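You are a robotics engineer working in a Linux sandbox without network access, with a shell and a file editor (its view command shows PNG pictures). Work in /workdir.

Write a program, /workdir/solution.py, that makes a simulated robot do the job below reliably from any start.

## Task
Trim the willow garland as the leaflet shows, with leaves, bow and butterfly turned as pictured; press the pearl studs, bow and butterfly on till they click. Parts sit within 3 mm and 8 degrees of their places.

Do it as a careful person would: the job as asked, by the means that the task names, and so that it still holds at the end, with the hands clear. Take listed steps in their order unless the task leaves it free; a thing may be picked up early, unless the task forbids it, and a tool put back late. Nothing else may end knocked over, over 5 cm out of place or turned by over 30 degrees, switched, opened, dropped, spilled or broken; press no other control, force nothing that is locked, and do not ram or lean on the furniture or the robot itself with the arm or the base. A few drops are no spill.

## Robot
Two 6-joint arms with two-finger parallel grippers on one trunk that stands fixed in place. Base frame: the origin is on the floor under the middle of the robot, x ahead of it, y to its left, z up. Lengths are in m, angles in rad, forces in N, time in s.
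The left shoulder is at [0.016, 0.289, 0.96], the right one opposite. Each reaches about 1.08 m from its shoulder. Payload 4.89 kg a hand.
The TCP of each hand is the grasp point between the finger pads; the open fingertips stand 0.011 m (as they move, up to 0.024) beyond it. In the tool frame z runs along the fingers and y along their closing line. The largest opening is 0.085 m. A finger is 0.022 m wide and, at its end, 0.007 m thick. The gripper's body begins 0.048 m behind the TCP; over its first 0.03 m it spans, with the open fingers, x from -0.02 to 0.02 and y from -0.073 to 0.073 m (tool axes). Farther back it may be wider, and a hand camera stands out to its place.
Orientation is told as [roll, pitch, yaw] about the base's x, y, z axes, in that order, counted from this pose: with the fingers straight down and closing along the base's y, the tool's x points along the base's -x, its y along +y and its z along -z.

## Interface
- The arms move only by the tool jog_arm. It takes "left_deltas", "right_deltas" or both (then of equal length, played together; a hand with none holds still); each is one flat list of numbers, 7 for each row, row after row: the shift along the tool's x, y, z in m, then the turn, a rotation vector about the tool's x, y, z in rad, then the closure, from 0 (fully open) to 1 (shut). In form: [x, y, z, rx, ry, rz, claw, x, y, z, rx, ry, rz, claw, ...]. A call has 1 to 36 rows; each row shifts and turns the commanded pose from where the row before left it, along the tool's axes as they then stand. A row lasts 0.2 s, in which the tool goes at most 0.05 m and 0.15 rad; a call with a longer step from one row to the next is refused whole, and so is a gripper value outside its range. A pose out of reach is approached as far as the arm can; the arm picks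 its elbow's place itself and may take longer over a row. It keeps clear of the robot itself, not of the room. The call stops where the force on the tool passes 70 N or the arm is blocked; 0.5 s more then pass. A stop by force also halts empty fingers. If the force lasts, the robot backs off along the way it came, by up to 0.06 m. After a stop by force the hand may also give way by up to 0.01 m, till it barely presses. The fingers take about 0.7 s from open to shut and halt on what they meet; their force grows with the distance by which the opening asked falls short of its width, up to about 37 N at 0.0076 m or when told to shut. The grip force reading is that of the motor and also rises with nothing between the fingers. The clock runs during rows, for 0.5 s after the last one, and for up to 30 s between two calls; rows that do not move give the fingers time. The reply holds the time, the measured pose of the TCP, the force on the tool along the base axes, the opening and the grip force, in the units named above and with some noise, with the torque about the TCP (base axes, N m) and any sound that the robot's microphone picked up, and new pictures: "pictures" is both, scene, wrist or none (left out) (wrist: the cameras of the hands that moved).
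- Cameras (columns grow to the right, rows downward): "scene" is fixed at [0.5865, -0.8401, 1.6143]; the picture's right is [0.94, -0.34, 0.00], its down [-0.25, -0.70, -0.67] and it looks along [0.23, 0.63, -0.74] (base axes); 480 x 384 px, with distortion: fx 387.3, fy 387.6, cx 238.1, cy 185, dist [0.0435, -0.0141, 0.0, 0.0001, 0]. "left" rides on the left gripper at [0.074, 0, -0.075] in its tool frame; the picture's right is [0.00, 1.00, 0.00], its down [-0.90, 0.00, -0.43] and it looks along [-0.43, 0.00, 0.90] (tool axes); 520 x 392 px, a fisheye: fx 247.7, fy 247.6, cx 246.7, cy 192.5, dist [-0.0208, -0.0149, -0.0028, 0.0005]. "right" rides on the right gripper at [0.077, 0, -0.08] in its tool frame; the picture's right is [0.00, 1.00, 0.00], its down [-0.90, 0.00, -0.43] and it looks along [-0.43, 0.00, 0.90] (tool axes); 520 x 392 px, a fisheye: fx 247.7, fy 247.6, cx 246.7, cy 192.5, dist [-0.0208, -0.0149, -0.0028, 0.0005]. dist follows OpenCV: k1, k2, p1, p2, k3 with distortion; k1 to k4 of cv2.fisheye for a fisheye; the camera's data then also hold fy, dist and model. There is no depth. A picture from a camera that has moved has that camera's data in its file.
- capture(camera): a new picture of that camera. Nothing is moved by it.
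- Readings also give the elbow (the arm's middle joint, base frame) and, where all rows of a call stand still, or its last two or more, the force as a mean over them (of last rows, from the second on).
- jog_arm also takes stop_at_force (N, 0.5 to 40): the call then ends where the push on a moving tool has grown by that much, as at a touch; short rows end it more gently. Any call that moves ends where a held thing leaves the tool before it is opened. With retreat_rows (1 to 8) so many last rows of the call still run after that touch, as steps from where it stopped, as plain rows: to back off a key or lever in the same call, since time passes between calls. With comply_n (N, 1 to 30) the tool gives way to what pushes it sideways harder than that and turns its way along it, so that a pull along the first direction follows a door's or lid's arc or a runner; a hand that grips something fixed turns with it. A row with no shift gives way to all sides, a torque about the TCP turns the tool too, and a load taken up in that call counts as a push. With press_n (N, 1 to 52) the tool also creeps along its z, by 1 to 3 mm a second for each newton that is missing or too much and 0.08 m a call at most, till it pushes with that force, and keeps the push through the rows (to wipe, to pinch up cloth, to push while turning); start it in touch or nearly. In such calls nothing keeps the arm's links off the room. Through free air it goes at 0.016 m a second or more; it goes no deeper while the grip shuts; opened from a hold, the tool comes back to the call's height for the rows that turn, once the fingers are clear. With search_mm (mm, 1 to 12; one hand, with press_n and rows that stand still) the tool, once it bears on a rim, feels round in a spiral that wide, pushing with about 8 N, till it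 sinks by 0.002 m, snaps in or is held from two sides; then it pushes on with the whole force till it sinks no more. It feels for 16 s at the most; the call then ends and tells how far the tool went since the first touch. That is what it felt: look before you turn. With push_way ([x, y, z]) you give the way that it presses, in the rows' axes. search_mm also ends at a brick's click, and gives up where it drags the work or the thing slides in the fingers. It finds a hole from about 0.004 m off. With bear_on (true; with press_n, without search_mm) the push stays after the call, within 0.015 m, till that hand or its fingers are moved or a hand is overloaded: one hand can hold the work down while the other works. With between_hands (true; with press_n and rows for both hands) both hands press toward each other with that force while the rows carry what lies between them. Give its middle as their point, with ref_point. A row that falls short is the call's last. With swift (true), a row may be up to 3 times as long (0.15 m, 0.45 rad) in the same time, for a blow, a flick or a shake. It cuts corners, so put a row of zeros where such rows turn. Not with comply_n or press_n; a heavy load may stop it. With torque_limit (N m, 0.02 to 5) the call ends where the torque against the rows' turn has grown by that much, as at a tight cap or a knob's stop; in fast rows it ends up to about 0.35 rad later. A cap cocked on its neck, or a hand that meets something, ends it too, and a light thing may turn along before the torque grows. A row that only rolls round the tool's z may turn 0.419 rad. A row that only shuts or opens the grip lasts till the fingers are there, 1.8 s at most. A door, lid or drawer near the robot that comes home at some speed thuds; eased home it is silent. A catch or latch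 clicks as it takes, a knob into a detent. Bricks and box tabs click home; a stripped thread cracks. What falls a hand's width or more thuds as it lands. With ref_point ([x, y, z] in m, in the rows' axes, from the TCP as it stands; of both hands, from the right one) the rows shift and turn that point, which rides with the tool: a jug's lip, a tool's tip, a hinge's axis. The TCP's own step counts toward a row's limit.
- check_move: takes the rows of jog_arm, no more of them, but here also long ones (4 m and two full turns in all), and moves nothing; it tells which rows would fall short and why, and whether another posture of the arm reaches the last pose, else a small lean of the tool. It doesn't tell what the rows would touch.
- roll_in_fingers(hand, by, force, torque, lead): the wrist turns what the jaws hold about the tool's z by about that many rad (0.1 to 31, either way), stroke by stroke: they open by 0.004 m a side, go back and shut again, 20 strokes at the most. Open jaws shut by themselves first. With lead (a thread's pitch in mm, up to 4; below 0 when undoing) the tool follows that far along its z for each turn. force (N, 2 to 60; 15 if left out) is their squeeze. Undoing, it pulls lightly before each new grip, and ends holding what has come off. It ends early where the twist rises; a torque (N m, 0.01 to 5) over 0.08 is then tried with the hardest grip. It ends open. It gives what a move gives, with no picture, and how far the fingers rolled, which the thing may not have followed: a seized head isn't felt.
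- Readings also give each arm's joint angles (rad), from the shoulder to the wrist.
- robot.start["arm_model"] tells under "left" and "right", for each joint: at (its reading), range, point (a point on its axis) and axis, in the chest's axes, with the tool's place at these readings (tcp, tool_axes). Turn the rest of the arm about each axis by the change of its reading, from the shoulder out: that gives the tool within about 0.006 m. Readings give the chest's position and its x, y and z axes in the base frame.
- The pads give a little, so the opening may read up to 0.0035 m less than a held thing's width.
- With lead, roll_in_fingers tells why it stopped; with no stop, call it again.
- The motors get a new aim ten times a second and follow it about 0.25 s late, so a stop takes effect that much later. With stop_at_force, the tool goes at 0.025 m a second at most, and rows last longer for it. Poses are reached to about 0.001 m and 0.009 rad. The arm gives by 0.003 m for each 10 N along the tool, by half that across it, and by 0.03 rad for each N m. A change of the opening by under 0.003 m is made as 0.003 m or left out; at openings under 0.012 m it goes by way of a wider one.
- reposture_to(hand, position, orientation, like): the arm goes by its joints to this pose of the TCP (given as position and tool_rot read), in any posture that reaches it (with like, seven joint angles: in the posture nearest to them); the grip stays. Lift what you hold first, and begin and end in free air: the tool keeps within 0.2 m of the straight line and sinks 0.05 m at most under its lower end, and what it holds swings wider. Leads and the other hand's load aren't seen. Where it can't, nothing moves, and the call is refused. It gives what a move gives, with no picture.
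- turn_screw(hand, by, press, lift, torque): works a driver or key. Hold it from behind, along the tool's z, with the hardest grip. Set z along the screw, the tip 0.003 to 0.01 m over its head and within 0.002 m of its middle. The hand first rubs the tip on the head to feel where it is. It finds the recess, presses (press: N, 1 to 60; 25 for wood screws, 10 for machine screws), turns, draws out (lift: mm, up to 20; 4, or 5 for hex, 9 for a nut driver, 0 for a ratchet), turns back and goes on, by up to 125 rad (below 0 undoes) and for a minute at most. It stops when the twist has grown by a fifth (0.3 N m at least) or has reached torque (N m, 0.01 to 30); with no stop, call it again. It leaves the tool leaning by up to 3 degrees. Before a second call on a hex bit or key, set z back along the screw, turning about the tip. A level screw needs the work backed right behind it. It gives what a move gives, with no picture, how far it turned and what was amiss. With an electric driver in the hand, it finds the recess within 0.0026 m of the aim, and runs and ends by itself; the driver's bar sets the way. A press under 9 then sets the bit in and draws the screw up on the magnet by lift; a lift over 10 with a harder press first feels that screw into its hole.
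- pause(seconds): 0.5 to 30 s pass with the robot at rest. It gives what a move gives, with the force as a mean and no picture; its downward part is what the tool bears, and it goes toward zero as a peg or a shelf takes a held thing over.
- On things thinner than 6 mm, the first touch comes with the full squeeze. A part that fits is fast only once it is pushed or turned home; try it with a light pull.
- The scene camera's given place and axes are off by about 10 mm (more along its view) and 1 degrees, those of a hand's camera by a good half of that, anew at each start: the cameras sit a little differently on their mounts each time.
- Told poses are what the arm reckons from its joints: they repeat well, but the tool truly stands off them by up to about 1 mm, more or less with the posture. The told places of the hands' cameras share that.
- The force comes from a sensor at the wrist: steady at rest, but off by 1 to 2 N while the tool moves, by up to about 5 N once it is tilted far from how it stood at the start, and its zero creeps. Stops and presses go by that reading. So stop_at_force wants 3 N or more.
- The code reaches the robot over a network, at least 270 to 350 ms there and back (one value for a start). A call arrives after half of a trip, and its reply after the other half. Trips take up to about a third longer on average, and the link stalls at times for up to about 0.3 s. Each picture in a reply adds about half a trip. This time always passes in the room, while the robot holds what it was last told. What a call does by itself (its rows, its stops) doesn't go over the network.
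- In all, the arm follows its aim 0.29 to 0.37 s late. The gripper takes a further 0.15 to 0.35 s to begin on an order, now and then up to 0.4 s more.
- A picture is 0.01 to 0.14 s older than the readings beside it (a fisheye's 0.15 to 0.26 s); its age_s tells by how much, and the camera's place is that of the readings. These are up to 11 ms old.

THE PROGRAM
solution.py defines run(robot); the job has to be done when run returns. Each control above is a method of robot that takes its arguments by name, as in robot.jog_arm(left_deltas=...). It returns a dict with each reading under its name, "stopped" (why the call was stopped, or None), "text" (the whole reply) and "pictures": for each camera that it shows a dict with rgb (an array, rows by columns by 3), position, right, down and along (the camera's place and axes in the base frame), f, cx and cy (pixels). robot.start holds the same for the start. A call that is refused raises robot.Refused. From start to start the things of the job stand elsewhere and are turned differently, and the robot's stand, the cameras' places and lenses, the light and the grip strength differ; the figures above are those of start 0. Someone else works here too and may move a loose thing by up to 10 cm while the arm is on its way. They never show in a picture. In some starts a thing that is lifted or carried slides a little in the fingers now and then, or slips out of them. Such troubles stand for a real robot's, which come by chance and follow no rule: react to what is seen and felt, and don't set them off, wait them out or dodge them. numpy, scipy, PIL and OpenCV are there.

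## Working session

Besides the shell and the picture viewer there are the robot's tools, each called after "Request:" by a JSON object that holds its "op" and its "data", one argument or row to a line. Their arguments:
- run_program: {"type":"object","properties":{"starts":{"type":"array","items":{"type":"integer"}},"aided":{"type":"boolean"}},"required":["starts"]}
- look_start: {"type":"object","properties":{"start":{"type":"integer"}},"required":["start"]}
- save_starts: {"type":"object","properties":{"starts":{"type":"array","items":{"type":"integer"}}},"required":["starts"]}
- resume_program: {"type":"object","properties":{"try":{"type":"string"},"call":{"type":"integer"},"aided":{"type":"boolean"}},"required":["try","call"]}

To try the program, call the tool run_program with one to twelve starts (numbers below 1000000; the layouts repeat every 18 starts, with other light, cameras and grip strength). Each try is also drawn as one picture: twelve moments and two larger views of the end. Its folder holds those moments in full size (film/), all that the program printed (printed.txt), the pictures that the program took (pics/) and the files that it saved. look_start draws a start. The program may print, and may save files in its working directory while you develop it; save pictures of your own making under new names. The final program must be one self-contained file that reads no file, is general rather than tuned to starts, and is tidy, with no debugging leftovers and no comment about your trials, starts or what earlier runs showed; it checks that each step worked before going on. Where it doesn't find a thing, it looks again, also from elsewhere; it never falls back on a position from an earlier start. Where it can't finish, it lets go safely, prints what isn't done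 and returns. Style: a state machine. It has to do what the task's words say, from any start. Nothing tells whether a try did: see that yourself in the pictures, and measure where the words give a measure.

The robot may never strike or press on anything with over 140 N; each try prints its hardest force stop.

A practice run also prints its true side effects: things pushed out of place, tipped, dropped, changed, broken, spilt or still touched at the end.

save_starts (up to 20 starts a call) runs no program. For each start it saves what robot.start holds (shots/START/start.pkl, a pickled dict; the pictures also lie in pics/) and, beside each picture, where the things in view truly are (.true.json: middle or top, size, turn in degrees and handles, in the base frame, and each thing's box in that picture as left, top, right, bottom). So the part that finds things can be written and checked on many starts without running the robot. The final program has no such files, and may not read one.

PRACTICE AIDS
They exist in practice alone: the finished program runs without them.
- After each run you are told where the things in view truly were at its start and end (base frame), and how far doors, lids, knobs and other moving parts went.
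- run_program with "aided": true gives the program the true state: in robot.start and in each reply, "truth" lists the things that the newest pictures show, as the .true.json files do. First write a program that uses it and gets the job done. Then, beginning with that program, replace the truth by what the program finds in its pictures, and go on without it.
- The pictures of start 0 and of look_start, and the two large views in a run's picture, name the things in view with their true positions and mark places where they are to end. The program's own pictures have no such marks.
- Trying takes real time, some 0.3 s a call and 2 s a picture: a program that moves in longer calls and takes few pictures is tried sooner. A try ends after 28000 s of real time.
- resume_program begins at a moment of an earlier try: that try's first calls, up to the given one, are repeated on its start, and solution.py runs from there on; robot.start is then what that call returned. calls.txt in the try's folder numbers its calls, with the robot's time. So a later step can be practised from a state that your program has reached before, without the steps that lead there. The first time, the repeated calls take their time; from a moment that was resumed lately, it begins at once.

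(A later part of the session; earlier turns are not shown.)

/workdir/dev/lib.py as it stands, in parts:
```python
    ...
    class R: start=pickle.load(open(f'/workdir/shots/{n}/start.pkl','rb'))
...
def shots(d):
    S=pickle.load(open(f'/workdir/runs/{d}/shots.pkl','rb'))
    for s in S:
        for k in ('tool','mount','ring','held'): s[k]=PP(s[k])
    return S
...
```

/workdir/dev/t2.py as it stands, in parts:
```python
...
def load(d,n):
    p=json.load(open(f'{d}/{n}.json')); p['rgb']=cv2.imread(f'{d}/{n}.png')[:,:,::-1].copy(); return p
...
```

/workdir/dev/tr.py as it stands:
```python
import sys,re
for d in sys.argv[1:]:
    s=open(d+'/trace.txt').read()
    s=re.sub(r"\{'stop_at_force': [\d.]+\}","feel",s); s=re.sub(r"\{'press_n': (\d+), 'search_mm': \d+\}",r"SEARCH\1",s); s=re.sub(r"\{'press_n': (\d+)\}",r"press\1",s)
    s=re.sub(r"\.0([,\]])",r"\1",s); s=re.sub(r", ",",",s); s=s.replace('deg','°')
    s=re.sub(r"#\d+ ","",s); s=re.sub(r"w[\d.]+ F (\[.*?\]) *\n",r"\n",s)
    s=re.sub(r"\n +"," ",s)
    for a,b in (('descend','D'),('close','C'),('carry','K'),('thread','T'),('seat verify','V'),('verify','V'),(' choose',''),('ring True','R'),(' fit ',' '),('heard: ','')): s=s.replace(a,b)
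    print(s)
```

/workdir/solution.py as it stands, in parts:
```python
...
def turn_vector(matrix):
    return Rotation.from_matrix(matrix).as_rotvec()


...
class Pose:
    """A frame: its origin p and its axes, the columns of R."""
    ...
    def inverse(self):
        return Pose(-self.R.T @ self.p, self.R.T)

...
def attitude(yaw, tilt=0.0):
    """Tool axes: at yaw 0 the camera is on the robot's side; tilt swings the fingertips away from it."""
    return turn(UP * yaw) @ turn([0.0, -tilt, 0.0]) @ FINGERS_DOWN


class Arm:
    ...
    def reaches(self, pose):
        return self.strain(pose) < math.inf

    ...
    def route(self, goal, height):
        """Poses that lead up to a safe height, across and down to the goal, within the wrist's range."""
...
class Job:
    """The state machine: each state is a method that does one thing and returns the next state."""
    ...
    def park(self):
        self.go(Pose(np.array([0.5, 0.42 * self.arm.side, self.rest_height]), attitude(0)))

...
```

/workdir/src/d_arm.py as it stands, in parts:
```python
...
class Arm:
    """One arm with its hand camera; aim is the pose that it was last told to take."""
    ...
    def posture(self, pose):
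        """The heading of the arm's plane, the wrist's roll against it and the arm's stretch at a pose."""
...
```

```bash
cd /workdir; for n in 9 5; do echo "#### $n"; python dev/tr.py runs/011_start$n | cut -c1-900 | head -60; done
```

```text
#### 9
  find_ring calibrate (793.9,-26,773.6) (0,0,0.0) [] {'leaf pair': 2,'lace frill': 1,'purple flower': 1,'yellow flower': 1,'pink flower': 1,'pearl stud': 3,'bow': 1} calibrate (793.8,-26,774.0) (0.7,1.7,10.2) [] {}
@@ TEST table pearl stud
== 135s right pearl stud (859.9,-414.5) seat None yaw 350 tilt 0 spin 0  cost 0.0 s25 0.91 (-0.7,-1.3) 0.0° D feel z27.1  s26 0.87 (0.1,-0.1) 0.0° C set_down {} h91.7 (22,15.2) w34.6 F [0,-0,0]  thud lost !! the pearl stud slipped out search_near s30 R 2 (-2,-0.8) 0.8° s27-30 sought [pearl stud 0.95 (947.6,-381.3) z0 lean0 yaw0] 7s
@@ OK table pearl stud
@@ TEST ring pearl stud
== 173s left pearl stud (859.6,301.3) seat None yaw 350 tilt 0 spin 0  cost 0.0 s31 0.98 (-0.5,0.1) 0.0° D feel z27.1  s32 0.81 (-0.5,0.5) 0.0° C set_down {} h91.8 (-133,-269.1) w35.0 F [0,-0,0]  thud lost !! the pearl stud slipped out search_near s36 R 8 (2.3,1.2) -0.8° s33-36 sought [lying pearl stud 0.96 (817,-7.2) z0 lean0 yaw-34] 3s
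== 208s right lying pearl stud (817,-7.2) seat None yaw 180 tilt 14 spin 340 topple 72 cost 2.9 s37 0.89 (0.3,-0.0) 1.0° D feel z26.7  s38 0.59 (-0.2,-0.1) -1.4° C set_down feel h1.1 (-0.8,-0.7) w14.4 F [2,1,2] touch !! the lying pearl stud had to be set straight search_near {'pictures': 'wrist'} z121.5 w85.1 F [2,0,1] the arm was blocked (arm near the robot's body) s42 R 6 (2.2,-0.8) 1.2° s39-42 sought [lying pearl stud 0.67 (688.9,66.3) z85 lean30 yaw80] 36s
== 270s left lying pearl stud (688.9,66.3) seat None yaw 180 tilt 20 spin 240 topple 72 cost 2.1 s43 0.00 (-1.3,-0.4) -1.2° !! the lying pearl stud is not where it was search_near s47 ring False 1 (0,0.0) 0.0° s44-47 sought [pearl stud 0.88 (414.1,449.6) z-5 lean61 yaw-2] 36s give_up
@@ FAILED ring pearl stud no plan
@@ TEST ring bow
== 279s left bow (737.3,298.4) seat None yaw 350 tilt 0 spin 0  cost 0.0 s48 0.96 (-0.6,1.0) 0.0° D feel z264.3  s49 0.96 (0,-0.0) -0.0° C !! the fingers did not C on the bow search_near s53 ring False 1 (0,0.0) 0.0° s50-53 sought [bow 0.95 (736.7,295.8) z0 lean0 yaw7] 11s
@@ OK ring bow
@@ TEST flip yellow flower
== 342s left yellow flower (898.8,263.3) seat None yaw 330 tilt 28 spin 100 topple 108 cost 3.5 s54 0.92 (-2.8,0.4) 0.0° D feel z264.6  s55 0.92 (-0,-0.0) 0.1° C !! the fingers did not C on the yellow flower search_near s59 ring False 1 (0,0.0) 0.0° s56-59 sought 0s survey s60-73 sought 10s s74-87 sought [yellow flower 0.97 (899.5,262.3) z0 lean0 yaw6] 7s
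@@ OK flip yellow flower
@@ TEST ring pink flower
== 437s right pink flower (690.8,194.1) seat None yaw 60 tilt 0 spin 0  cost 0.0 s88 0.00 (4.8,1.9) 3.4° !! the pink flower is not where it was search_near {'pictures': 'wrist'} z49.1 w79.0 F [61,7,44] the force on the tool passed its limit at 260 N (the readings are from after the stop) {'pictures': 'wrist'} z93.9 w83.2 F [27,7,-21] the arm was blocked s92 ring False 3 (0,0.0) 0.0° s89-92 sought 0s survey s93-106 sought 0s {'pictures': 'wrist'} z168.2 w85.1 F [-0,0,0] the arm was blocked (arm near the other arm) {'pictures': 'wrist'} z165.5 w85.5 F [-19,6,8] the force on the tool passed its limit at 71 N (the readings are from after the stop) (hand on the other arm) {'pictures': 'wrist'} z163.5 w85.5 F [-1,-0,0] the force on the tool passed its limit at 78 N (the readings are from after the stop) (hand on the other arm) {'pictures': 'wrist'} z172.6 w85.1 F [-4,-1,4] the force on the too
@@ FAILED ring pink flower not found
@@ TEST ring pearl stud
== 522s right pearl stud (947.6,-381.3) seat None yaw 350 tilt 0 spin 0  cost 0.0 s121 0.84 (0.3,-1.6) 0.0° D feel z27.2  s122 0.83 (-0.1,-0.1) 0.0° C set_down {} h91.4 (-210.2,424.3) w35.0 F [0,0,0]  thud lost !! the pearl stud slipped out search_near s126 ring False 8 (0,0.0) 0.0° s123-126 sought [pearl stud 0.97 (747.3,21.6) z0 lean0 yaw0] 6s
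@@ OK ring pearl stud
@@ TEST ring butterfly
== 553s right butterfly (966.5,-459.9) seat None yaw 50 tilt 0 spin 0  cost 0.2 s127 0.83 (-0.1,0.2) 0.1° D feel z33.0  s128 0.81 (-0.2,0.1) -0.0° C set_down lost !! the butterfly slipped out search_near s132 ring False 8 (0,0.0) 0.0° s129-132 sought 35s survey s133-146 sought 25s s147-160 sought 25s survey give_up
@@ FAILED ring butterfly not found finish report
end 751s

#### 5
  find_ring calibrate (793.7,-113.2,774.4) (0,0,0.0) [] {'leaf pair': 2,'lace frill': 1,'purple flower': 1,'pink flower': 1,'pearl stud': 3} calibrate (793.4,-113.3,774.5) (-0.8,4.1,0.5) [] {}
@@ TEST table pearl stud
== 120s left pearl stud (589.3,-24.6) seat None yaw 330 tilt 0 spin 0  cost 0.0 s25 0.97 (-1.2,-0.1) 0.0° D feel z27.2  s26 0.88 (-0,-0.4) 0.0° C set_down {} h93.0 (28.9,-40.4) w34.3 F [0,0,-0]  thud lost !! the pearl stud slipped out search_near s30 R 7 (-0.4,-0.3) -0.0° s27-30 sought [lying pearl stud 0.97 (627.5,-77.9) z0 lean0 yaw-165] 3s
== 168s right lying pearl stud (627.5,-77.9) seat None yaw 180 tilt 14 spin 120 topple 72 cost 2.3 s31 0.97 (0.2,-0.0) -0.8° D feel z26.8  s32 0.17 (0,-0.2) 1.2° C set_down feel h1.1 (1.2,0.1) w14.4 F [-3,2,3] touch !! the lying pearl stud had to be set straight search_near s36 R 6 (-0.1,0.3) 0.3° s33-36 sought [pearl stud 0.97 (747.1,-346.2) z0 lean0 yaw0] 7s
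@@ OK table pearl stud
@@ TEST ring pearl stud
== 203s right pearl stud (690.6,-378.3) seat None yaw 350 tilt 0 spin 0  cost 0.0 s37 0.96 (-0.8,-0.1) 0.0° D feel z27.2  s38 0.86 (0.5,-0.4) 0.0° C set_down {} h90.9 (-6.8,241.0) w34.7 F [-0,0,-0]  thud {} h90.9 (-6.8,240.9) w0.0 F [-0,0,-0]  thud lost !! the pearl stud slipped out search_near s42 R 7 (0.1,-0.0) 0.0° s39-42 sought 40s survey s43-56 sought 39s s57-70 sought 44s survey give_up
@@ FAILED ring pearl stud not found
@@ TEST ring pink flower
== 409s right pink flower (807.7,-556.0) seat None yaw 0 tilt 0 spin 0  cost 0.0 s71 0.96 (-0.3,0.4) 0.1° D feel z23.1  s72 0.95 (0.1,-0.1) -0.2° C set_down lost !! the pink flower slipped out search_near s76 R 7 (0.9,0.3) -0.0° s73-76 sought [overturned pink flower 0.95 (786.5,-122.9) z0 lean0 yaw7] 5s
== 440s right overturned pink flower (786.5,-122.9) seat None yaw 90 tilt 28 spin 80 topple 108 cost 4.8 s77 0.96 (0.1,0.2) 0.3° D feel z24.4  s78 0.96 (-0.3,-0.0) -0.0° C set_down {} h82.2 (-0.6,-0.8) w51.9 F [-5,1,5] the arm was blocked lost !! the overturned pink flower has shifted off the pads put_back set_down {} h83.1 (0.4,0.5) w51.9 F [-4,1,5] the arm was blocked (forearm on something outside) lost !! the overturned pink flower has shifted off the pads put_back set_down {} h86.4 (0.4,0.6) w51.9 F [-4,1,5] the arm was blocked (forearm on something outside) lost !! the overturned pink flower has shifted off the pads put_back set_down {} h88.9 (1.1,1.5) w51.9 F [-5,2,6] the arm was blocked (forearm on something outside) lost !! the overturned pink flower has shifted off the pads put_back set_down {} h88.3 (2.5,1.8) w51.9 F [-4,1,5] the arm was blocked (forearm on something outside) l
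@@ FAILED ring pink flower the overturned pink flower has shifted off the pads
@@ TEST ring leaf pair
== 484s right leaf pair (744.2,-482.6) seat None yaw 0 tilt 0 spin 0  cost 0.0 {} z127.6 w32.8 F [-4,1,5] the arm was blocked (forearm on something outside) s79 0.64 (-2.2,-3.6) -0.6° !! the leaf pair is not where it was search_near {} z132.5 w85.0 F [-5,1,5] the arm was blocked (forearm on something outside) {} z140.4 w85.0 F [-5,-0,4] the arm was blocked (forearm on something outside) {} z147.4 w85.0 F [-4,0,4] the arm was blocked (forearm on something outside) {} z152.9 w85.0 F [-4,-0,4] the arm was blocked (forearm on something outside) s83 R 2 (0.5,-2.0) -0.1° s80-83 sought 0s survey {} z151.2 w85.0 F [-4,-0,4] the arm was blocked (forearm on something outside) s84-97 sought 0s {'pictures': 'wrist'} z213.9 w85.0 F [1,2,2] the arm was blocked (hand on the other arm) {'pictures': 'wrist'} z211.4 w86.2 F [1,-0,7] the arm was blocked (hand on the other arm) {'pictures': 'wrist'} z215.6 
@@ FAILED ring leaf pair not found
@@ TEST ring purple flower
== 570s right purple flower (844.4,-374.0) seat None yaw 0 tilt 0 spin 0  cost 0.0 s112 0.96 (-0.1,0.0) -2.3° D feel z171.7  s113 0.96 (-0,-0.0) 0.0° C !! the fingers did not C on the purple flower search_near s117 R 5 (-1.8,0.2) -0.1° s114-117 sought 0s survey s118-131 sought 0s {'pictures': 'wrist'} z260.4 w85.0 F [1,-1,0] the arm was blocked (arm near the robot's body) {'pictures': 'wrist'} z207.4 w85.0 F [2,-2,1] the force on the tool passed its limit at 72 N (the readings are from after the stop) (hand on the other arm) {'pictures': 'wrist'} z204.9 w85.0 F [-5,-0,0] the arm was blocked (hand on the other arm) {'pictures': 'wrist'} z204.7 w86.2 F [2,0,3] the arm was blocked (hand on the other arm) {'pictures': 'wrist'} z205.7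 w85.4 F [1,0,3] the arm was blocked (forearm on something outside) {'pictures': 'wrist'} z206.7 w85.0 F [2,-0,2] the arm was blocked (hand on the other arm) {'p
@@ FAILED ring purple flower not found
@@ TEST ring pearl stud
== 677s right pearl stud (917,-323.9) seat None yaw 0 tilt 0 spin 0  cost 0.0 s146 0.86 (-2.2,3.5) 0.0° D feel z183.0  s147 0.86 (0.9,-1.2) 0.0° C !! the fingers did not C on the pearl stud search_near {'pictures': 'wrist'} z249.8 w83.5 F [-1,-21,37] the force on the tool passed its limit at 141 N (the readings are from after the stop) {} z127.6 w76.8 F [6,1,-6] the force on the tool passed its limit at 117 N (the readings are from after the stop) {'pictures': 'wrist'} z171.2 w84.6 F [8,2,-4] the arm was blocked (forearm on something outside) s151 R 3 (2.8,-5.0) 0.8° s148-151 sought 19s survey s152-165 sought 44s s166-179 sought [pearl stud 0.71 (533.8,317.1) z13 lean4 yaw0] 36s
== 805s left pearl stud (533.8,317.1) seat None yaw 10 tilt 8 spin -10  cost 0.3 {'pictures': 'wrist'} z174.4 w28.1 F [-1,-2,4] the arm was blocked (forearm on the other arm) s180 0.60 (1.7,-0.6) 0.0° D feel z40.9  s181 -0.22 (1.1,0.3) 0.0° C !! the fingers did not C on the pearl stud search_near s185 ring False 1 (0,0.0) 0.0° s182-185 sought 29s survey give_up
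@@ FAILED ring pearl stud not found finish report
end 890s
```

```bash
cd /workdir; for n in 1 3; do echo "#### $n"; python dev/tr.py runs/011_start$n | cut -c1-620 | awk '!(/did not C on the butterfly/ && c++>1)' | head -50; done
```

```text
#### 1
  find_ring calibrate (809,-18.8,773.7) (0,0,0.0) [('lace',0.79)] {'leaf pair': 2,'lace frill': 1,'purple flower': 1,'pearl stud': 3,'bow': 1} calibrate (808.8,-18.5,774.1) (6.4,3,0.9) [('lace',0.8),('lace',0.79)] {}
@@ TEST table pearl stud
== 120s left pearl stud (812.3,357.0) seat None yaw 10 tilt 0 spin 0  cost 0.0 s25 0.99 (-0.6,0.2) 0.0° D feel z26.9  s26 0.73 (0.4,0.1) 0.0° C set_down {} h92.1 (29.3,-10.5) w34.8 F [-1,0,0]  thud lost !! the pearl stud slipped out search_near s30 R 3 (0.2,1.1) -0.0° s27-30 sought [lying pearl stud 0.97 (939.1,361.4) z0 lean0 yaw-55] 3s give_up
@@ FAILED table pearl stud no plan
@@ TEST ring pearl stud
== 170s right pearl stud (846.8,-279.3) seat None yaw 0 tilt 0 spin 0  cost 0.0 s31 0.96 (-1.2,-0.3) 0.0° D feel z27.3  s32 0.89 (0.1,-0.1) 0.0° C set_down lost !! the pearl stud slipped out search_near s36 R 8 (0.2,-1.3) -0.1° s33-36 sought [pearl stud 0.97 (869.9,-20.3) z0 lean0 yaw0] 8s
@@ OK ring pearl stud
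@@ TEST ring pearl stud
== 197s right pearl stud (869.9,-20.3) seat None yaw 0 tilt 8 spin 0  cost 0.5 s37 0.97 (-0.1,-0.1) 0.0° D feel z27.9  s38 0.81 (0.3,0.1) 0.0° C set_down lost !! the pearl stud slipped out search_near s42 R 8 (-0.3,-0.1) -0.0° s39-42 sought [lying pearl stud 0.97 (735.9,-7.6) z0 lean0 yaw-105] 3s give_up
@@ FAILED ring pearl stud no plan
@@ TEST ring leaf pair
== 238s left leaf pair (627,134.2) seat None yaw 0 tilt 0 spin 0  cost 0.1 s43 0.98 (-0.3,0.1) -0.1° D feel z25.6  s44 0.98 (0.1,-0.4) 0.0° C set_down {} h90.9 (203.7,-186.2) w40.8 F [-0,0,0]  thud lost !! the leaf pair slipped out search_near s48 R 8 (0,0.2) 0.0° s45-48 sought [leaf pair 0.98 (829.3,-56.2) z0 lean0 yaw165] 14s
@@ OK ring leaf pair
@@ TEST ring lace frill
== 266s left lace frill (685.3,368.8) seat None yaw 20 tilt 0 spin 0  cost 0.0 s49 0.86 (0.2,0.0) -0.0° D feel z28.8  s50 0.84 (0.1,-0.0) -0.0° C set_down lost !! the lace frill slipped out search_near s54 R 7 (0.1,0.4) 0.1° s51-54 sought 1s survey s55-68 sought 2s s69-82 sought 2s survey give_up
@@ FAILED ring lace frill not found finish report
end 394s

#### 3
  find_ring calibrate (804.3,-38.1,772.7) (0,0,0.0) [('lace',0.77)] {'leaf pair': 1,'lace frill': 1,'purple flower': 1,'yellow flower': 1,'pearl stud': 3} calibrate (804.6,-37.7,774.0) (-1.4,1,-0.4) [('lace',0.77),('lace',0.75)] {}
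@@ TEST table pearl stud
== 142s right pearl stud (982.4,-447.1) seat None yaw 350 tilt 8 spin 0  cost 0.3 s25 0.98 (-0.2,-0.6) 0.0° D feel z28.1  s26 0.85 (0.4,-0.1) 0.0° C set_down {} h89.3 (-54.9,23.7) w34.8 F [-2,-1,-0]  thud lost !! the pearl stud slipped out search_near s30 ring False 1 (0,0.0) 0.0° s27-30 sought 30s survey s31-44 sought [lying pearl stud 0.91 (1172,-328.9) z0 lean0 yaw49] 12s give_up
@@ FAILED table pearl stud no plan
@@ TEST ring pearl stud
== 236s right pearl stud (876.1,-480.4) seat None yaw 350 tilt 0 spin 0  cost 0.0 s45 0.98 (-0.8,-0.4) 0.0° D feel z27.4  s46 0.86 (0.7,-0.5) 0.0° C set_down lost !! the pearl stud slipped out search_near s50 R 7 (-0.3,-0.0) 0.5° s47-50 sought [lying pearl stud 0.97 (751.9,169.5) z0 lean0 yaw-72] 3s
== 284s left lying pearl stud (751.9,169.5) seat None yaw 90 tilt -8 spin 230  cost 0.7 s51 0.97 (0.6,0.6) -1.0° D feel z26.4  s52 0.90 (-0,-0.2) 1.0° C set_down feel h-1.1 (-0.3,0.5)  !! the lying pearl stud had to be set straight search_near s56 R 7 (-0.5,0.4) -0.5° s53-56 sought [lying pearl stud 0.97 (793.5,165.0) z0 lean0 yaw-130] 3s
== 321s right lying pearl stud (793.5,165.0) seat None yaw 180 tilt 14 spin 300 topple 72 cost 2.4 s57 0.94 (-0.6,-2.3) 0.7° D feel z28.2  s58 0.68 (0.2,0.2) -1.9° C set_down feel h77.1 (29.7,3.1)  !! the lying pearl stud had to be set straight search_near s62 R 7 (0.6,-0.4) 0.4° s59-62 sought [pearl stud 0.93 (631.3,290.1) z0 lean0 yaw0] 6s
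@@ OK ring pearl stud
@@ TEST ring butterfly
== 355s right butterfly (894.3,-292.0) seat None yaw 210 tilt 0 spin 0  cost 0.0 s63 0.95 (0.5,0.3) -0.2° D feel z33.8  s64 0.94 (0.2,-0.1) 0.4° C set_down lost !! the butterfly slipped out search_near s68 R 7 (-0.5,-0.5) -0.0° s65-68 sought [butterfly 0.84 (815,-4.4) z11 lean27 yaw58] 22s
== 389s right butterfly (815,-4.4) seat None yaw 0 tilt 28 spin 20  cost 1.2 s69 0.82 (0.5,0.1) 0.3° D feel z44.9  s70 0.83 (-0.4,-1.0) -0.7° C !! the fingers did not C on the butterfly search_near s74 R 7 (0.5,0.0) 0.0° s71-74 sought [butterfly 0.85 (814.3,-2.0) z13 lean38 yaw62] 23s
== 464s left butterfly (814.3,-2.0) seat None yaw 180 tilt -36 spin 40  cost 1.4 s75 0.85 (-0.3,-0.4) -0.4° D feel z43.6  s76 0.85 (0,-0.2) 0.1° C !! the fingers did not C on the butterfly search_near s80 R 8 (-0.3,1.1) -0.5° s77-80 sought [butterfly 0.83 (813.8,-0.8) z14 lean38 yaw62] 23s
@@ TEST ring lace frill
== 1008s left lace frill (671.3,337.6) seat None yaw 0 tilt 0 spin 0  cost 0.0 s137 0.86 (0.5,0.1) 0.1° D feel z29.6  s138 0.84 (0.3,0.1) -0.1° C set_down {} h88.8 (25.3,-410.3) w40.4 F [0,0,1]  thud lost !! the lace frill slipped out search_near s142 R 8 (-0.1,-0.9) -0.1° s139-142 sought 5s survey s143-156 sought 11s s157-170 sought 8s survey give_up
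@@ FAILED ring lace frill not found
@@ TEST ring leaf pair
== 1128s right leaf pair (694.6,-247.7) seat None yaw 0 tilt 0 spin 0  cost 0.2 s171 0.98 (0,0.6) 0.1° D feel z24.2  s172 0.98 (0.3,-0.1) -0.2° C set_down lost !! the leaf pair slipped out search_near s176 R 8 (0.2,-0.3) 0.5° s173-176 sought [leaf pair 0.97 (867.3,-17.6) z18 lean25 yaw48] 20s
== 1166s right leaf pair (867.3,-17.6) seat None yaw 340 tilt -20 spin -240  cost 0.5 s177 0.97 (0.3,-0.1) 0.0° D feel z47.4  s178 0.97 (-0.1,-0.0) -0.0° C set_down feel h2.2 (0.2,-0.4) w18.4 F [1,-0,-2] touch !! the leaf pair had to be set straight search_near s182 R 8 (-0.2,0.3) -0.0° s179-182 sought [leaf pair 0.97 (803.7,-38.4) z0 lean0 yaw123] 13s
@@ OK ring leaf pair
@@ TEST ring purple flower
== 1218s right purple flower (951.9,-230.2) seat None yaw 0 tilt 8 spin 0  cost 0.3 s183 0.97 (-0.2,-0.4) 0.2° D feel z23.2  s184 0.97 (0.1,-0.1) 0.1° C set_down lost !! the purple flower slipped out search_near s188 R 7 (-0.3,-0.3) -0.1° s185-188 sought [purple flower 0.91 (767.3,-110.9) z19 lean60 yaw33] 13s give_up
@@ FAILED ring purple flower no plan
@@ TEST flip lace frill
== 1259s right lace frill (825.4,-409.9) seat None yaw 0 tilt 28 spin 220 topple 108 cost 4.0 s189 0.86 (-0.1,-0.2) 0.1° D feel z19.2  s190 -0.02 (0,0.0) 0.0° !! the fingers did not come down round the lace frill search_near s194 R 3 (-0.8,0.4) 0.3° s191-194 sought [lace frill 0.84 (888.5,-480.7) z0 lean0 yaw1] 8s
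@@ OK flip lace frill finish report
end 1304s
```

```bash
cd /workdir; for n in 4 8; do echo "#### $n"; python dev/tr.py runs/011_start$n | cut -c1-620 | awk '!(/did not C on the butterfly/ && c++>1)' | head -50; done
```

```text
#### 4
  find_ring calibrate (794.2,-94.9,773.5) (0,0,0.0) [] {'leaf pair': 2,'lace frill': 1,'yellow flower': 1,'pearl stud': 3,'bow': 1} calibrate (794.7,-93.9,773.8) (-6,2.1,-0.8) [] {}
@@ TEST table pearl stud
== 123s left pearl stud (599.9,-11.9) seat None yaw 330 tilt 0 spin 0  cost 0.0 s25 0.97 (-0.5,-0.2) 0.0° D feel z26.4  s26 0.91 (0.6,0.2) 0.0° C set_down lost !! the pearl stud slipped out search_near s30 R 6 (-0.2,0.1) -0.1° s27-30 sought [lying pearl stud 0.96 (682.7,-23.0) z0 lean0 yaw143] 3s give_up
@@ FAILED table pearl stud no plan
@@ TEST ring pearl stud
== 169s left pearl stud (749.2,339.5) seat None yaw 0 tilt 0 spin 0  cost 0.0 s31 0.98 (-0.4,-0.1) 0.0° D feel z27.3  s32 0.83 (0.8,0.4) 0.0° C set_down lost !! the pearl stud slipped out search_near s36 R 7 (0.2,-0.1) 0.0° s33-36 sought [pearl stud 0.96 (688.8,-28.5) z1 lean44 yaw4] 3s
== 201s left pearl stud (688.8,-28.5) seat None yaw 320 tilt -44 spin -260  cost 0.9 s37 0.92 (0.6,-0.2) 0.0° D feel z27.7  s38 0.79 (-0.8,0.5) 0.0° C set_down feel h11.7 (0.3,0.9) w14.8 F [2,-3,-1] touch !! the pearl stud had to be set straight search_near s42 R 8 (-0.4,0.0) 0.0° s39-42 sought [pearl stud 0.94 (801.3,-85.0) z0 lean0 yaw0] 7s
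@@ OK ring pearl stud
@@ TEST ring pearl stud
== 249s right pearl stud (954.4,-436.5) seat None yaw 350 tilt 0 spin 0  cost 0.1 s43 0.95 (-1.1,-0.7) 0.0° D feel z26.9  s44 0.93 (0.3,-0.0) 0.0° C set_down lost !! the pearl stud slipped out search_near s48 R 7 (-0.4,-1.1) -0.2° s45-48 sought [lying pearl stud 0.92 (766.2,-60.8) z0 lean0 yaw-155] 9s
== 278s right lying pearl stud (766.2,-60.8) seat None yaw 180 tilt 14 spin 160 topple 72 cost 2.3 s49 0.96 (0.9,0.6) -0.6° D feel z26.4  s50 0.39 (-0.2,-0.2) -0.0° C set_down feel h0.0 (-0.1,0.2)  !! the lying pearl stud had to be set straight search_near s54 R 7 (-0.3,-0.2) -0.0° s51-54 sought [pearl stud 0.96 (695,-263.0) z0 lean0 yaw0] 7s
@@ OK ring pearl stud
@@ TEST ring bow
== 330s left bow (861,209.3) seat None yaw 70 tilt 0 spin 0  cost 0.0 s55 0.96 (-0.4,-0.2) 0.1° D feel z35.8  s56 0.94 (-0.1,0.1) -0.1° C set_down lost !! the bow slipped out search_near s60 R 7 (0.6,0.8) 0.1° s57-60 sought [bow 0.96 (775.6,-132.8) z0 lean0 yaw-109] 2s
@@ OK ring bow
@@ TEST ring purple flower
== 361s left purple flower (725.5,140.8) seat None yaw 0 tilt 0 spin 0  cost 0.0 s61 0.96 (-0.6,-0.3) 0.3° D feel z22.4  s62 0.95 (0.3,0.3) -0.1° C set_down lost !! the purple flower slipped out search_near s66 R 8 (0.4,0.1) 0.1° s63-66 sought [purple flower 0.93 (747.3,-154.5) z24 lean31 yaw15] 14s
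== 413s right purple flower (747.3,-154.5) seat None yaw 0 tilt 8 spin 40  cost 0.2 s67 0.93 (-0.6,-0.9) 0.0° D feel z45.8  s68 0.92 (0.2,0.1) -0.1° C set_down feel h0.7 (-0,-0.5) w47.3 F [1,1,2] touch !! the purple flower had to be set straight search_near s72 R 6 (0,-0.5) -0.1° s69-72 sought [purple flower 0.96 (790.7,129.3) z0 lean0 yaw40] 3s
@@ OK ring purple flower
@@ TEST ring leaf pair
== 445s right leaf pair (736.4,-563.3) seat None yaw 0 tilt 0 spin 0  cost 0.0 s73 0.96 (-0.9,0.6) -0.2° D feel z24.6  s74 0.96 (0.3,-0.1) -0.1° C set_down lost !! the leaf pair slipped out search_near s78 R 8 (-0.9,-0.7) -0.1° s75-78 sought [overturned leaf pair 0.95 (815.8,-148.3) z3 lean14 yaw45] 22s give_up
@@ FAILED ring leaf pair no plan finish report
end 505s

#### 8
  find_ring calibrate (802.9,-23.1,775.0) (0,0,0.0) [] {'leaf pair': 2,'lace frill': 1,'purple flower': 1,'yellow flower': 1,'pink flower': 1,'pearl stud': 3,'bow': 1} calibrate (802.2,-23.5,774.5) (-2.1,-3.7,-6.0) [] {}
@@ TEST table pearl stud
== 117s left pearl stud (810.4,262.2) seat None yaw 0 tilt 0 spin 0  cost 0.0 s25 0.97 (-0.9,-0.1) 0.0° D feel z27.0  s26 0.65 (0.9,0.2) 0.0° C set_down {} h92.9 (11.8,19.8) w34.3 F [0,0,2]  thud lost !! the pearl stud slipped out search_near s30 R 5 (1.8,-0.3) 0.1° s27-30 sought [pearl stud 0.94 (990.9,338.3) z0 lean0 yaw0] 5s
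@@ OK table pearl stud
@@ TEST ring pearl stud
== 160s left pearl stud (898.8,246.5) seat None yaw 0 tilt 0 spin 0  cost 0.0 s31 0.95 (-0.4,0.0) 0.0° D feel z26.8  s32 0.62 (0.7,-0.0) 0.0° C set_down lost !! the pearl stud slipped out search_near s36 R 7 (-3.3,0.6) -0.1° s33-36 sought [lying pearl stud 0.93 (714.2,-222.3) z0 lean0 yaw56] 3s give_up
@@ FAILED ring pearl stud no plan
@@ TEST ring lace frill
== 199s right lace frill (787.3,-497.9) seat None yaw 350 tilt 0 spin 0  cost 0.0 s37 0.87 (-0.3,0.0) 0.0° D feel z29.1  s38 0.86 (0.2,0.2) -0.1° C set_down lost !! the lace frill slipped out search_near s42 R 7 (0.9,1.0) 0.1° s39-42 sought 9s survey s43-56 sought 2s s57-70 sought 2s survey give_up
@@ FAILED ring lace frill not found
@@ TEST ring purple flower
== 321s right purple flower (920.2,-228.9) seat None yaw 0 tilt 0 spin 0  cost 0.0 s71 0.95 (-0.5,0.2) -0.1° D feel z22.5  s72 0.95 (0.2,0.1) 0.1° C set_down lost !! the purple flower slipped out search_near s76 R 7 (-1,-2.3) 0.1° s73-76 sought [overturned purple flower 0.94 (823.3,-193.3) z0 lean0 yaw28] 6s
== 352s right overturned purple flower (823.3,-193.3) seat None yaw 270 tilt 0 spin -270  cost 1.1 s77 0.96 (-0.8,-0.1) 0.2° D feel z21.8  s78 0.95 (-0.1,-0.0) -0.0° C set_down feel h0.1 (0.1,-0.1) w51.9 F [0,0,2] touch !! the overturned purple flower had to be set straight search_near s82 R 7 (0,0.5) -0.0° s79-82 sought [overturned purple flower 0.94 (836.6,-243.3) z0 lean0 yaw30] 7s
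== 390s right overturned purple flower (836.6,-243.3) seat None yaw 330 tilt 28 spin 320 topple 108 cost 3.9 s83 0.97 (-0.2,-0.1) 0.4° D feel z23.7  s84 -0.23 (0,0.0) 0.0° !! the fingers did not come down round the overturned purple flower search_near s88 R 7 (1.7,-0.2) -0.4° s85-88 sought [overturned purple flower 0.95 (872.4,-206.3) z0 lean0 yaw30] 7s
== 417s right overturned purple flower (872.4,-206.3) seat None yaw 30 tilt 0 spin -30  cost 1.1 s89 0.97 (0.3,0.6) 0.5° D feel z21.8  s90 0.96 (-0.1,0.3) 0.0° C set_down feel h-0.3 (0.5,-0.3) w51.9 F [0,0,1] touch !! the overturned purple flower had to be set straight search_near s94 R 7 (-1.9,-0.0) 0.4° s91-94 sought [overturned purple flower 0.94 (856.7,-238.1) z0 lean0 yaw30] 7s
== 457s right overturned purple flower (856.7,-238.1) seat None yaw 330 tilt 28 spin 320 topple 108 cost 4.0 s95 0.96 (0.2,0.2) 0.3° D feel z24.1  s96 0.95 (0.1,0.4) 0.1° C set_down feel h4.3 (0.4,0.2) w51.9 F [-1,-2,3] touch !! the overturned purple flower had to be set straight search_near s100 R 8 (1.1,-0.1) -0.0° s97-100 sought [purple flower 0.93 (838.5,-278.1) z0 lean0 yaw41] 2s
@@ OK ring purple flower
@@ TEST ring leaf pair
== 501s right leaf pair (592.3,273.1) seat None yaw 180 tilt 0 spin 0  cost 0.1 s101 0.98 (-0.2,-0.1) -0.0° D feel z24.6  s102 0.97 (-0.2,-0.1) 0.1° C set_down {} h95.8 (126.7,-388.6) w40.7 F [-0,0,1]  thud lost !! the leaf pair slipped out search_near s106 R 7 (0.3,1.8) -0.1° s103-106 sought 0s survey s107-120 sought 24s s121-134 sought 1s survey give_up
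@@ FAILED ring leaf pair not found
@@ TEST ring pearl stud
== 640s right pearl stud (884,-443.5) seat None yaw 350 tilt 0 spin 0  cost 0.0 s135 0.96 (-0.6,-0.5) 0.0° D feel z26.7  s136 0.92 (0.1,-0.2) 0.0° C set_down lost !! the pearl stud slipped out search_near s140 R 7 (1.2,-1.2) 0.1° s137-140 sought [lying pearl stud 0.95 (802.8,-30.9) z0 lean0 yaw-56] 3s
== 670s right lying pearl stud (802.8,-30.9) seat None yaw 180 tilt 14 spin 340 topple 72 cost 2.9 s141 0.91 (-1,-0.3) -0.1° D feel z27.0  s142 0.48 (-0.3,0.3) 0.7° C set_down feel h-1.5 (0.2,0.8)  !! the lying pearl stud had to be set straight search_near s146 R 5 (1.8,1.3) -0.0° s143-146 sought [pearl stud 0.97 (792.4,207.3) z0 lean0 yaw0] 7s
@@ OK ring pearl stud
@@ TEST ring butterfly
== 712s right butterfly (916.6,-369.9) seat None yaw 260 tilt 0 spin 0  cost 0.0 s147 0.95 (0.2,0.3) 0.0° D feel z33.1  s148 0.94 (-0.2,-0.4) 0.1° C set_down lost !! the butterfly slipped out search_near s152 R 8 (-1.3,-1.0) 0.0° s149-152 sought [butterfly 0.83 (660.6,80.7) z13 lean39 yaw-69] 20s
== 750s right butterfly (660.6,80.7) seat None yaw 180 tilt -36 spin -40  cost 1.4 s153 0.83 (-0.3,1.2) 0.4° D feel z46.3  s154 0.83 (-0.1,-0.0) -0.1° C !! the fingers did not C on the butterfly search_near s158 R 7 (-0.1,0.8) -0.0° s155-158 sought [butterfly 0.82 (661,81.0) z13 lean38 yaw-69] 12s
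== 815s left butterfly (661,81.0) seat None yaw 0 tilt 28 spin 0  cost 1.2 s159 0.87 (-1.2,0.1) 0.3° D feel z45.2  s160 0.86 (-0.1,-0.3) 0.1° C !! the fingers did not C on the butterfly search_near s164 R 7 (-1.3,-0.7) -0.2° s161-164 sought [butterfly 0.83 (659.7,80.4) z14 lean38 yaw-69] 12s
end 1256s
```

```bash
cd /workdir; ls runs/011_start9; sed -n 50,85p runs/011_start9/calls.txt | cut -c1-220; cat > dev/t24.py <<'E'
exec(open('/workdir/dev/lib.py').read())
S=shots('011_start9')
for i in range(36,52):
    s=S[i]; print(i,s['state'],s['hand'],s['tool'].p,s['tool'].R[:,2],'%.0f'%math.degrees(s['tool'].yaw),s['ring'].p)
st=pickle.load(open('/workdir/shots/9/start.pkl','rb'))
for h in ('left','right'):
    m=st['arm_model'][h]
    for k in m: print(h,k,np.array(m[k]).round(3).tolist())
E
python dev/t24.py
```

```text
calls.txt
film
film.png
pics
printed.txt
shots.pkl
solution.py
trace.txt
50 191.2 s jog_arm
51 192.4 s jog_arm
52 194.6 s jog_arm
53 196.9 s jog_arm
54 199.2 s jog_arm
55 201.6 s jog_arm
56 208.3 s jog_arm
57 214.9 s jog_arm
58 216.8 s jog_arm
59 219.0 s jog_arm
60 220.5 s jog_arm
61 222.8 s jog_arm
62 227.4 s jog_arm
63 230.2 s jog_arm
64 232.0 s jog_arm
65 233.5 s jog_arm
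66 235.1 s jog_arm
67 236.4 s jog_arm
68 237.8 s jog_arm
69 239.2 s jog_arm
70 270.5 s jog_arm
71 272.6 s jog_arm
72 274.7 s jog_arm
73 276.0 s jog_arm
74 277.4 s jog_arm
75 278.7 s jog_arm
76 310.7 s jog_arm
77 312.2 s jog_arm
78 313.4 s jog_arm
79 315.0 s jog_arm
80 322.2 s jog_arm
81 325.6 s jog_arm
82 326.7 s jog_arm
83 331.1 s jog_arm
84 333.1 s jog_arm
85 334.8 s jog_arm
36 search_near left [0.807 0.003 0.908] [ 0.091 -0.034 -0.995] -21 [ 0.792 -0.027  0.774]
37 approach right [ 0.822 -0.01   0.858] [-0.203  0.135 -0.97 ] 147 [ 0.794 -0.026  0.774]
38 descend right [ 0.822 -0.011  0.767] [-0.197  0.129 -0.972] 147 [ 0.794 -0.026  0.774]
39 search_near right [0.76  0.196 0.861] [ 0.778 -0.396 -0.488] 156 [ 0.794 -0.026  0.774]
40 search_near right [0.76  0.196 0.861] [ 0.775 -0.403 -0.487] 155 [ 0.794 -0.026  0.774]
41 search_near right [0.76  0.196 0.861] [ 0.775 -0.403 -0.487] 155 [ 0.794 -0.026  0.774]
42 search_near right [0.76  0.196 0.861] [ 0.775 -0.403 -0.487] 155 [ 0.794 -0.026  0.774]
43 approach left [0.521 0.375 1.007] [ 0.049 -0.004 -0.999] 4 [ 0.796 -0.026  0.774]
44 search_near left [0.524 0.366 1.004] [ 0.041 -0.005 -0.999] -2 [ 0.796 -0.026  0.774]
45 search_near left [0.524 0.366 1.004] [ 0.041 -0.006 -0.999] -4 [ 0.796 -0.026  0.774]
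46 search_near left [0.524 0.366 1.004] [ 0.041 -0.006 -0.999] -4 [ 0.796 -0.026  0.774]
47 search_near left [0.524 0.366 1.004] [ 0.041 -0.006 -0.999] -4 [ 0.796 -0.026  0.774]
48 approach left [0.525 0.366 1.004] [ 0.049 -0.004 -0.999] 3 [ 0.796 -0.026  0.774]
49 descend left [0.525 0.366 1.004] [ 0.049 -0.004 -0.999] 4 [ 0.796 -0.026  0.774]
50 search_near left [0.525 0.367 1.003] [ 0.047 -0.006 -0.999] -2 [ 0.796 -0.026  0.774]
51 search_near left [0.525 0.367 1.003] [ 0.047 -0.007 -0.999] -4 [ 0.796 -0.026  0.774]
left at [0.287, 0.159, 0.0, 1.698, 1.858, 1.571, 0.287]
left range [[-2.967, 2.967], [-1.658, 1.955], [0.0, 0.0], [0.035, 2.862], [-1.152, 4.765], [-2.967, 2.967], [-3.054, 3.054]]
left point [[0.06, 0.42, 0.0], [0.021, 0.288, 0.0], [0.021, 0.288, 0.0], [0.123, 0.394, 0.42], [0.483, 0.288, 0.309], [0.447, 0.166, 0.309], [0.543, 0.138, 0.209]]
left axis [[0.0, 0.0, -1.0], [0.283, 0.959, 0.0], [0.0, 0.0, 0.0], [0.283, 0.959, 0.0], [-0.283, -0.959, 0.0], [0.959, -0.283, -0.0], [0.0, -0.0, 1.0]]Traceback (most recent call last):
  File "/workdir/dev/t24.py", line 8, in <module>
    for k in m: print(h,k,np.array(m[k]).round(3).tolist())
                          ~~~~~~~~~~~~~~~~~~~~^^^
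numpy._core._exceptions._UFuncOutputCastingError: Cannot cast ufunc 'multiply' output from dtype('float64') to dtype('bool') with casting rule 'same_kind'
```

```bash
cd /workdir; grep -ln "check_move" dev/*.py runs/*/solution.py | head; grep -h -i -m3 "fall\|short" runs/00[2-6]*/printed.txt | cut -c1-400 | head; cat src/a_geom.py | sed -n 1,110p
```

```text
dev/e1.py
runs/002_start0/solution.py
right hand would fall short: row 3 (row 3: joint 3 at its end (1 is at the shoulder); short by 0.004 m and 0.0 rad; no clear posture reaches the last pose from here; it does with the tool turned by [0.367, -0.367, 0.0] rad about the base axes)
import collections
import copy
import dataclasses
import functools
import itertools
import math
import re
from dataclasses import dataclass

import cv2
import numpy as np
from scipy.optimize import least_squares, linear_sum_assignment
from scipy.spatial.transform import Rotation

MM = 0.001
UP = np.array([0.0, 0.0, 1.0])
FINGERS_DOWN = np.diag([-1.0, 1.0, -1.0])


# ---------------------------------------------------------------- geometry

def turn(vector):
    """The rotation matrix of a rotation vector."""
    return cv2.Rodrigues(np.asarray(vector, float))[0]


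def turn_vector(matrix):
    return Rotation.from_matrix(matrix).as_rotvec()


def wrap(angle, period=2 * math.pi):
    return (angle + period / 2) % period - period / 2


def heading(angle):
    return np.array([math.cos(angle), math.sin(angle), 0.0])


def length(vector):
    return float(np.linalg.norm(vector))


def unit(vector):
    return vector / np.linalg.norm(vector, axis=-1, keepdims=True)


@dataclass
class Pose:
    """A frame: its origin p and its axes, the columns of R."""
    p: np.ndarray
    R: np.ndarray

    @staticmethod
    def flat(p, yaw=0.0):
        return Pose(np.array(p, float), turn(UP * yaw))

    def __matmul__(self, other):
        return Pose(self.p + self.R @ other.p, self.R @ other.R)

    def inverse(self):
        return Pose(-self.R.T @ self.p, self.R.T)

    def place(self, points):
        return np.asarray(points, float) @ self.R.T + self.p

    def local(self, points):
        return (np.asarray(points, float) - self.p) @ self.R

    def shifted(self, shift):
        return Pose(self.p + shift, self.R)

    def at_height(self, z):
        return Pose(np.r_[self.p[:2], z], self.R)

    def moved(self, twist):
        """Shifted by twist[:3] and turned about its own origin by twist[3:]."""
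        return Pose(self.p + twist[:3], turn(twist[3:]) @ self.R)

    def twist_to(self, other):
        return np.r_[other.p - self.p, turn_vector(other.R @ self.R.T)]

    @property
    def yaw(self):
        return math.atan2(self.R[1, 0] - self.R[0, 1], self.R[0, 0] + self.R[1, 1])

    @property
    def lean(self):
        return math.acos(min(1.0, max(-1.0, self.R[2, 2])))


# ---------------------------------------------------------------- cameras

class Lens:
    """Maps between pixels and rays in a camera's own axes."""

    def __init__(self, picture):
        self.focal = np.array([picture["f"], picture.get("fy", picture["f"])], float)
        self.middle = np.array([picture["cx"], picture["cy"]], float)
        self.fisheye = picture.get("model") == "fisheye"
        self.dist = np.r_[picture.get("dist", []), np.zeros(5)]
        self.height, self.width = picture["rgb"].shape[:2]
        self.widest = 1.08 if self.fisheye else 0.9
        grid = np.dstack(np.meshgrid(np.arange(self.width), np.arange(self.height)))
        self.rays = self.ray(grid).astype(np.float32)
        self.usable = self.rays[..., 2] > math.cos(self.widest)

    def radius(self, angle):
        k = self.dist
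        if self.fisheye:
            s = angle * angle
```

```bash
cd /workdir; cat > dev/e7.py <<'E'

import pickle, random
def run(robot):
    j = Job(robot); out = []; R = random.Random(1)
    for a in j.arms:
        j.arm = a; j.park()
    for a in j.arms:
        n = 0
        while n < 900:
            p = np.array([R.uniform(0.48, 1.1), R.uniform(-0.62, 0.62), R.choice([0.765, 0.86, 0.86, 1.0])])
            yaw = R.uniform(-math.pi, math.pi); tilt = math.radians(R.choice([0, R.uniform(-30, 30), R.uniform(-80, -30)]))
            P = Pose(p, attitude(yaw, tilt))
            if not a.reaches(P) or p[1] * a.side < -0.4: continue
            n += 1
            poses = a.route(P, 0.86)
            poses = poses[1:-2][::max(1, len(poses) // 12)] + poses[-2:]
            rows, here = [], a.aim
            for q in poses:
                c = here.inverse() @ q; rows += [*c.p, *turn_vector(c.R), 0.0]; here = q
            try: t = robot.check_move(**{a.name + "_deltas": [float(v) for v in rows]})["text"]
            except robot.Refused as e: t = "REFUSED " + str(e)
            out.append((a.name, p, yaw, tilt, len(poses), t))
    pickle.dump(out, open("checks.pkl", "wb"))
E
cat src/*.py dev/e7.py > solution.py
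```

```text
(no output)
```

Request:
{"op": "run_program", "data": {
  "starts": [0]
}}

```text
start 0: the program ran to its end; ended at 668 s after 1802 calls; force stops 0; side effects: none; picture: runs/012_start0/film.png
truly, at the start (base frame, m): willow ring middle [0.794, -0.095, 0.772], turned -77.0 degrees; leaf pair middle [0.618, 0.02, 0.745], turned 44.0 degrees; leaf pair middle [0.585, 0.12, 0.745], turned 104.0 degrees; leaf pair middle [0.712, -0.31, 0.745], turned -56.0 degrees; leaf pair middle [0.738, -0.478, 0.745], turned -58.0 degrees; lace frill middle [0.666, 0.257, 0.745], turned -70.0 degrees; lace frill middle [0.955, -0.534, 0.745], turned 158.0 degrees; pink wooden flower middle [0.694, 0.079, 0.745], turned -66.0 degrees; pink wooden flower middle [0.957, -0.293, 0.745], turned 172.0 degrees; yellow wooden flower middle [0.772, -0.139, 0.745], turned -70.0 degrees; yellow wooden flower middle [0.817, 0.12, 0.745], turned 4.0 degrees; purple wooden flower middle [0.847, -0.43, 0.745], turned -43.0 degrees; purple wooden flower middle [0.829, 0.296, 0.745], turned -104.0 degrees; pearl stud middle [0.858, 0.164, 0.749], turned 45.0 degrees; pearl stud middle [1.008, -0.257, 0.749], turned 34.0 degrees; pearl stud middle [0.785, -0.564, 0.749], turned -147.0 degrees
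truly, at the end (base frame, m): willow ring middle [0.794, -0.095, 0.772], turned -77.0 degrees; leaf pair middle [0.618, 0.02, 0.745], turned 44.0 degrees; leaf pair middle [0.585, 0.12, 0.745], turned 104.0 degrees; leaf pair middle [0.712, -0.31, 0.745], turned -56.0 degrees; leaf pair middle [0.738, -0.478, 0.745], turned -58.0 degrees; lace frill middle [0.666, 0.257, 0.745], turned -70.0 degrees; lace frill middle [0.955, -0.534, 0.745], turned 158.0 degrees; pink wooden flower middle [0.694, 0.079, 0.745], turned -66.0 degrees; pink wooden flower middle [0.957, -0.293, 0.745], turned 172.0 degrees; yellow wooden flower middle [0.772, -0.139, 0.745], turned -70.0 degrees; yellow wooden flower middle [0.817, 0.12, 0.745], turned 4.0 degrees; purple wooden flower middle [0.847, -0.43, 0.745], turned -43.0 degrees; purple wooden flower middle [0.829, 0.296, 0.745], turned -104.0 degrees; pearl stud middle [0.858, 0.164, 0.749], turned 45.0 degrees; pearl stud middle [1.008, -0.257, 0.749], turned 34.0 degrees; pearl stud middle [0.785, -0.564, 0.749], turned -147.0 degrees
```

```bash
cd /workdir; cat > dev/t25.py <<'E'
exec(open('/workdir/dev/lib.py').read())
C=pickle.load(open('runs/012_start0/checks.pkl','rb'))
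class R: start=pickle.load(open('/workdir/shots/0/start.pkl','rb'))
A={h:Arm(R,h) for h in ('left','right')}
cnt=collections.Counter()
for h,p,yaw,tilt,n,t in C:
    why=re.search(r'\(row \d+: ([^;]*);',t)
    cnt[re.sub(r'[\d.]+','#',why.group(1) if why else t)[:90]]+=1
for k,v in cnt.most_common(): print(v,k)
k=0
for h,p,yaw,tilt,n,t in C:
    if 'would fall' in t:
        P=Pose(p,attitude(yaw,tilt)); b,r,s=A[h].posture(P)
        k+=1
        if k%6==0: print(h,p,'yaw%.0f tilt%.0f'%(math.degrees(yaw),math.degrees(tilt)),'b%.0f r%.0f s%.2f'%(-A[h].side*math.degrees(b),math.degrees(r),s),n,t[t.index(':')+1:][:110])
E
python dev/t25.py
```

```text
1786 every row is in reach
14 the arm would meet the other arm
right [0.532 0.378 0.765] yaw-178 tilt-18 b55 r128 s0.78 15  row 13, 14, 15 (row 13: the arm would meet the other arm; short by 0.039 m and 0.157 rad; no clear posture re
left [ 0.531 -0.346  0.765] yaw-39 tilt0 b50 r11 s0.79 19  row 18, 19 (row 18: the arm would meet the other arm; short by 0.038 m and 0.035 rad; no clear posture reache
```

```bash
cd /workdir; cat dev/sh.py; python dev/sh.py 011_start1 51 52 53 54; cp v/a.png v/b.png; python dev/sh.py 011_start8 39 41 103 105
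```

```text
exec(open('/workdir/dev/lib.py').read())
ims=[]; S=None
for a in sys.argv[1:]:
    if 'start' in a: S=shots(a); continue
    im=u8(S[int(a)]['pic']['rgb'][...,:3]).copy(); cv2.putText(im,a,(5,25),0,0.8,(255,255,0),2); ims.append(im)
save('a',tile(ims,3 if len(ims)>4 else 2))
```

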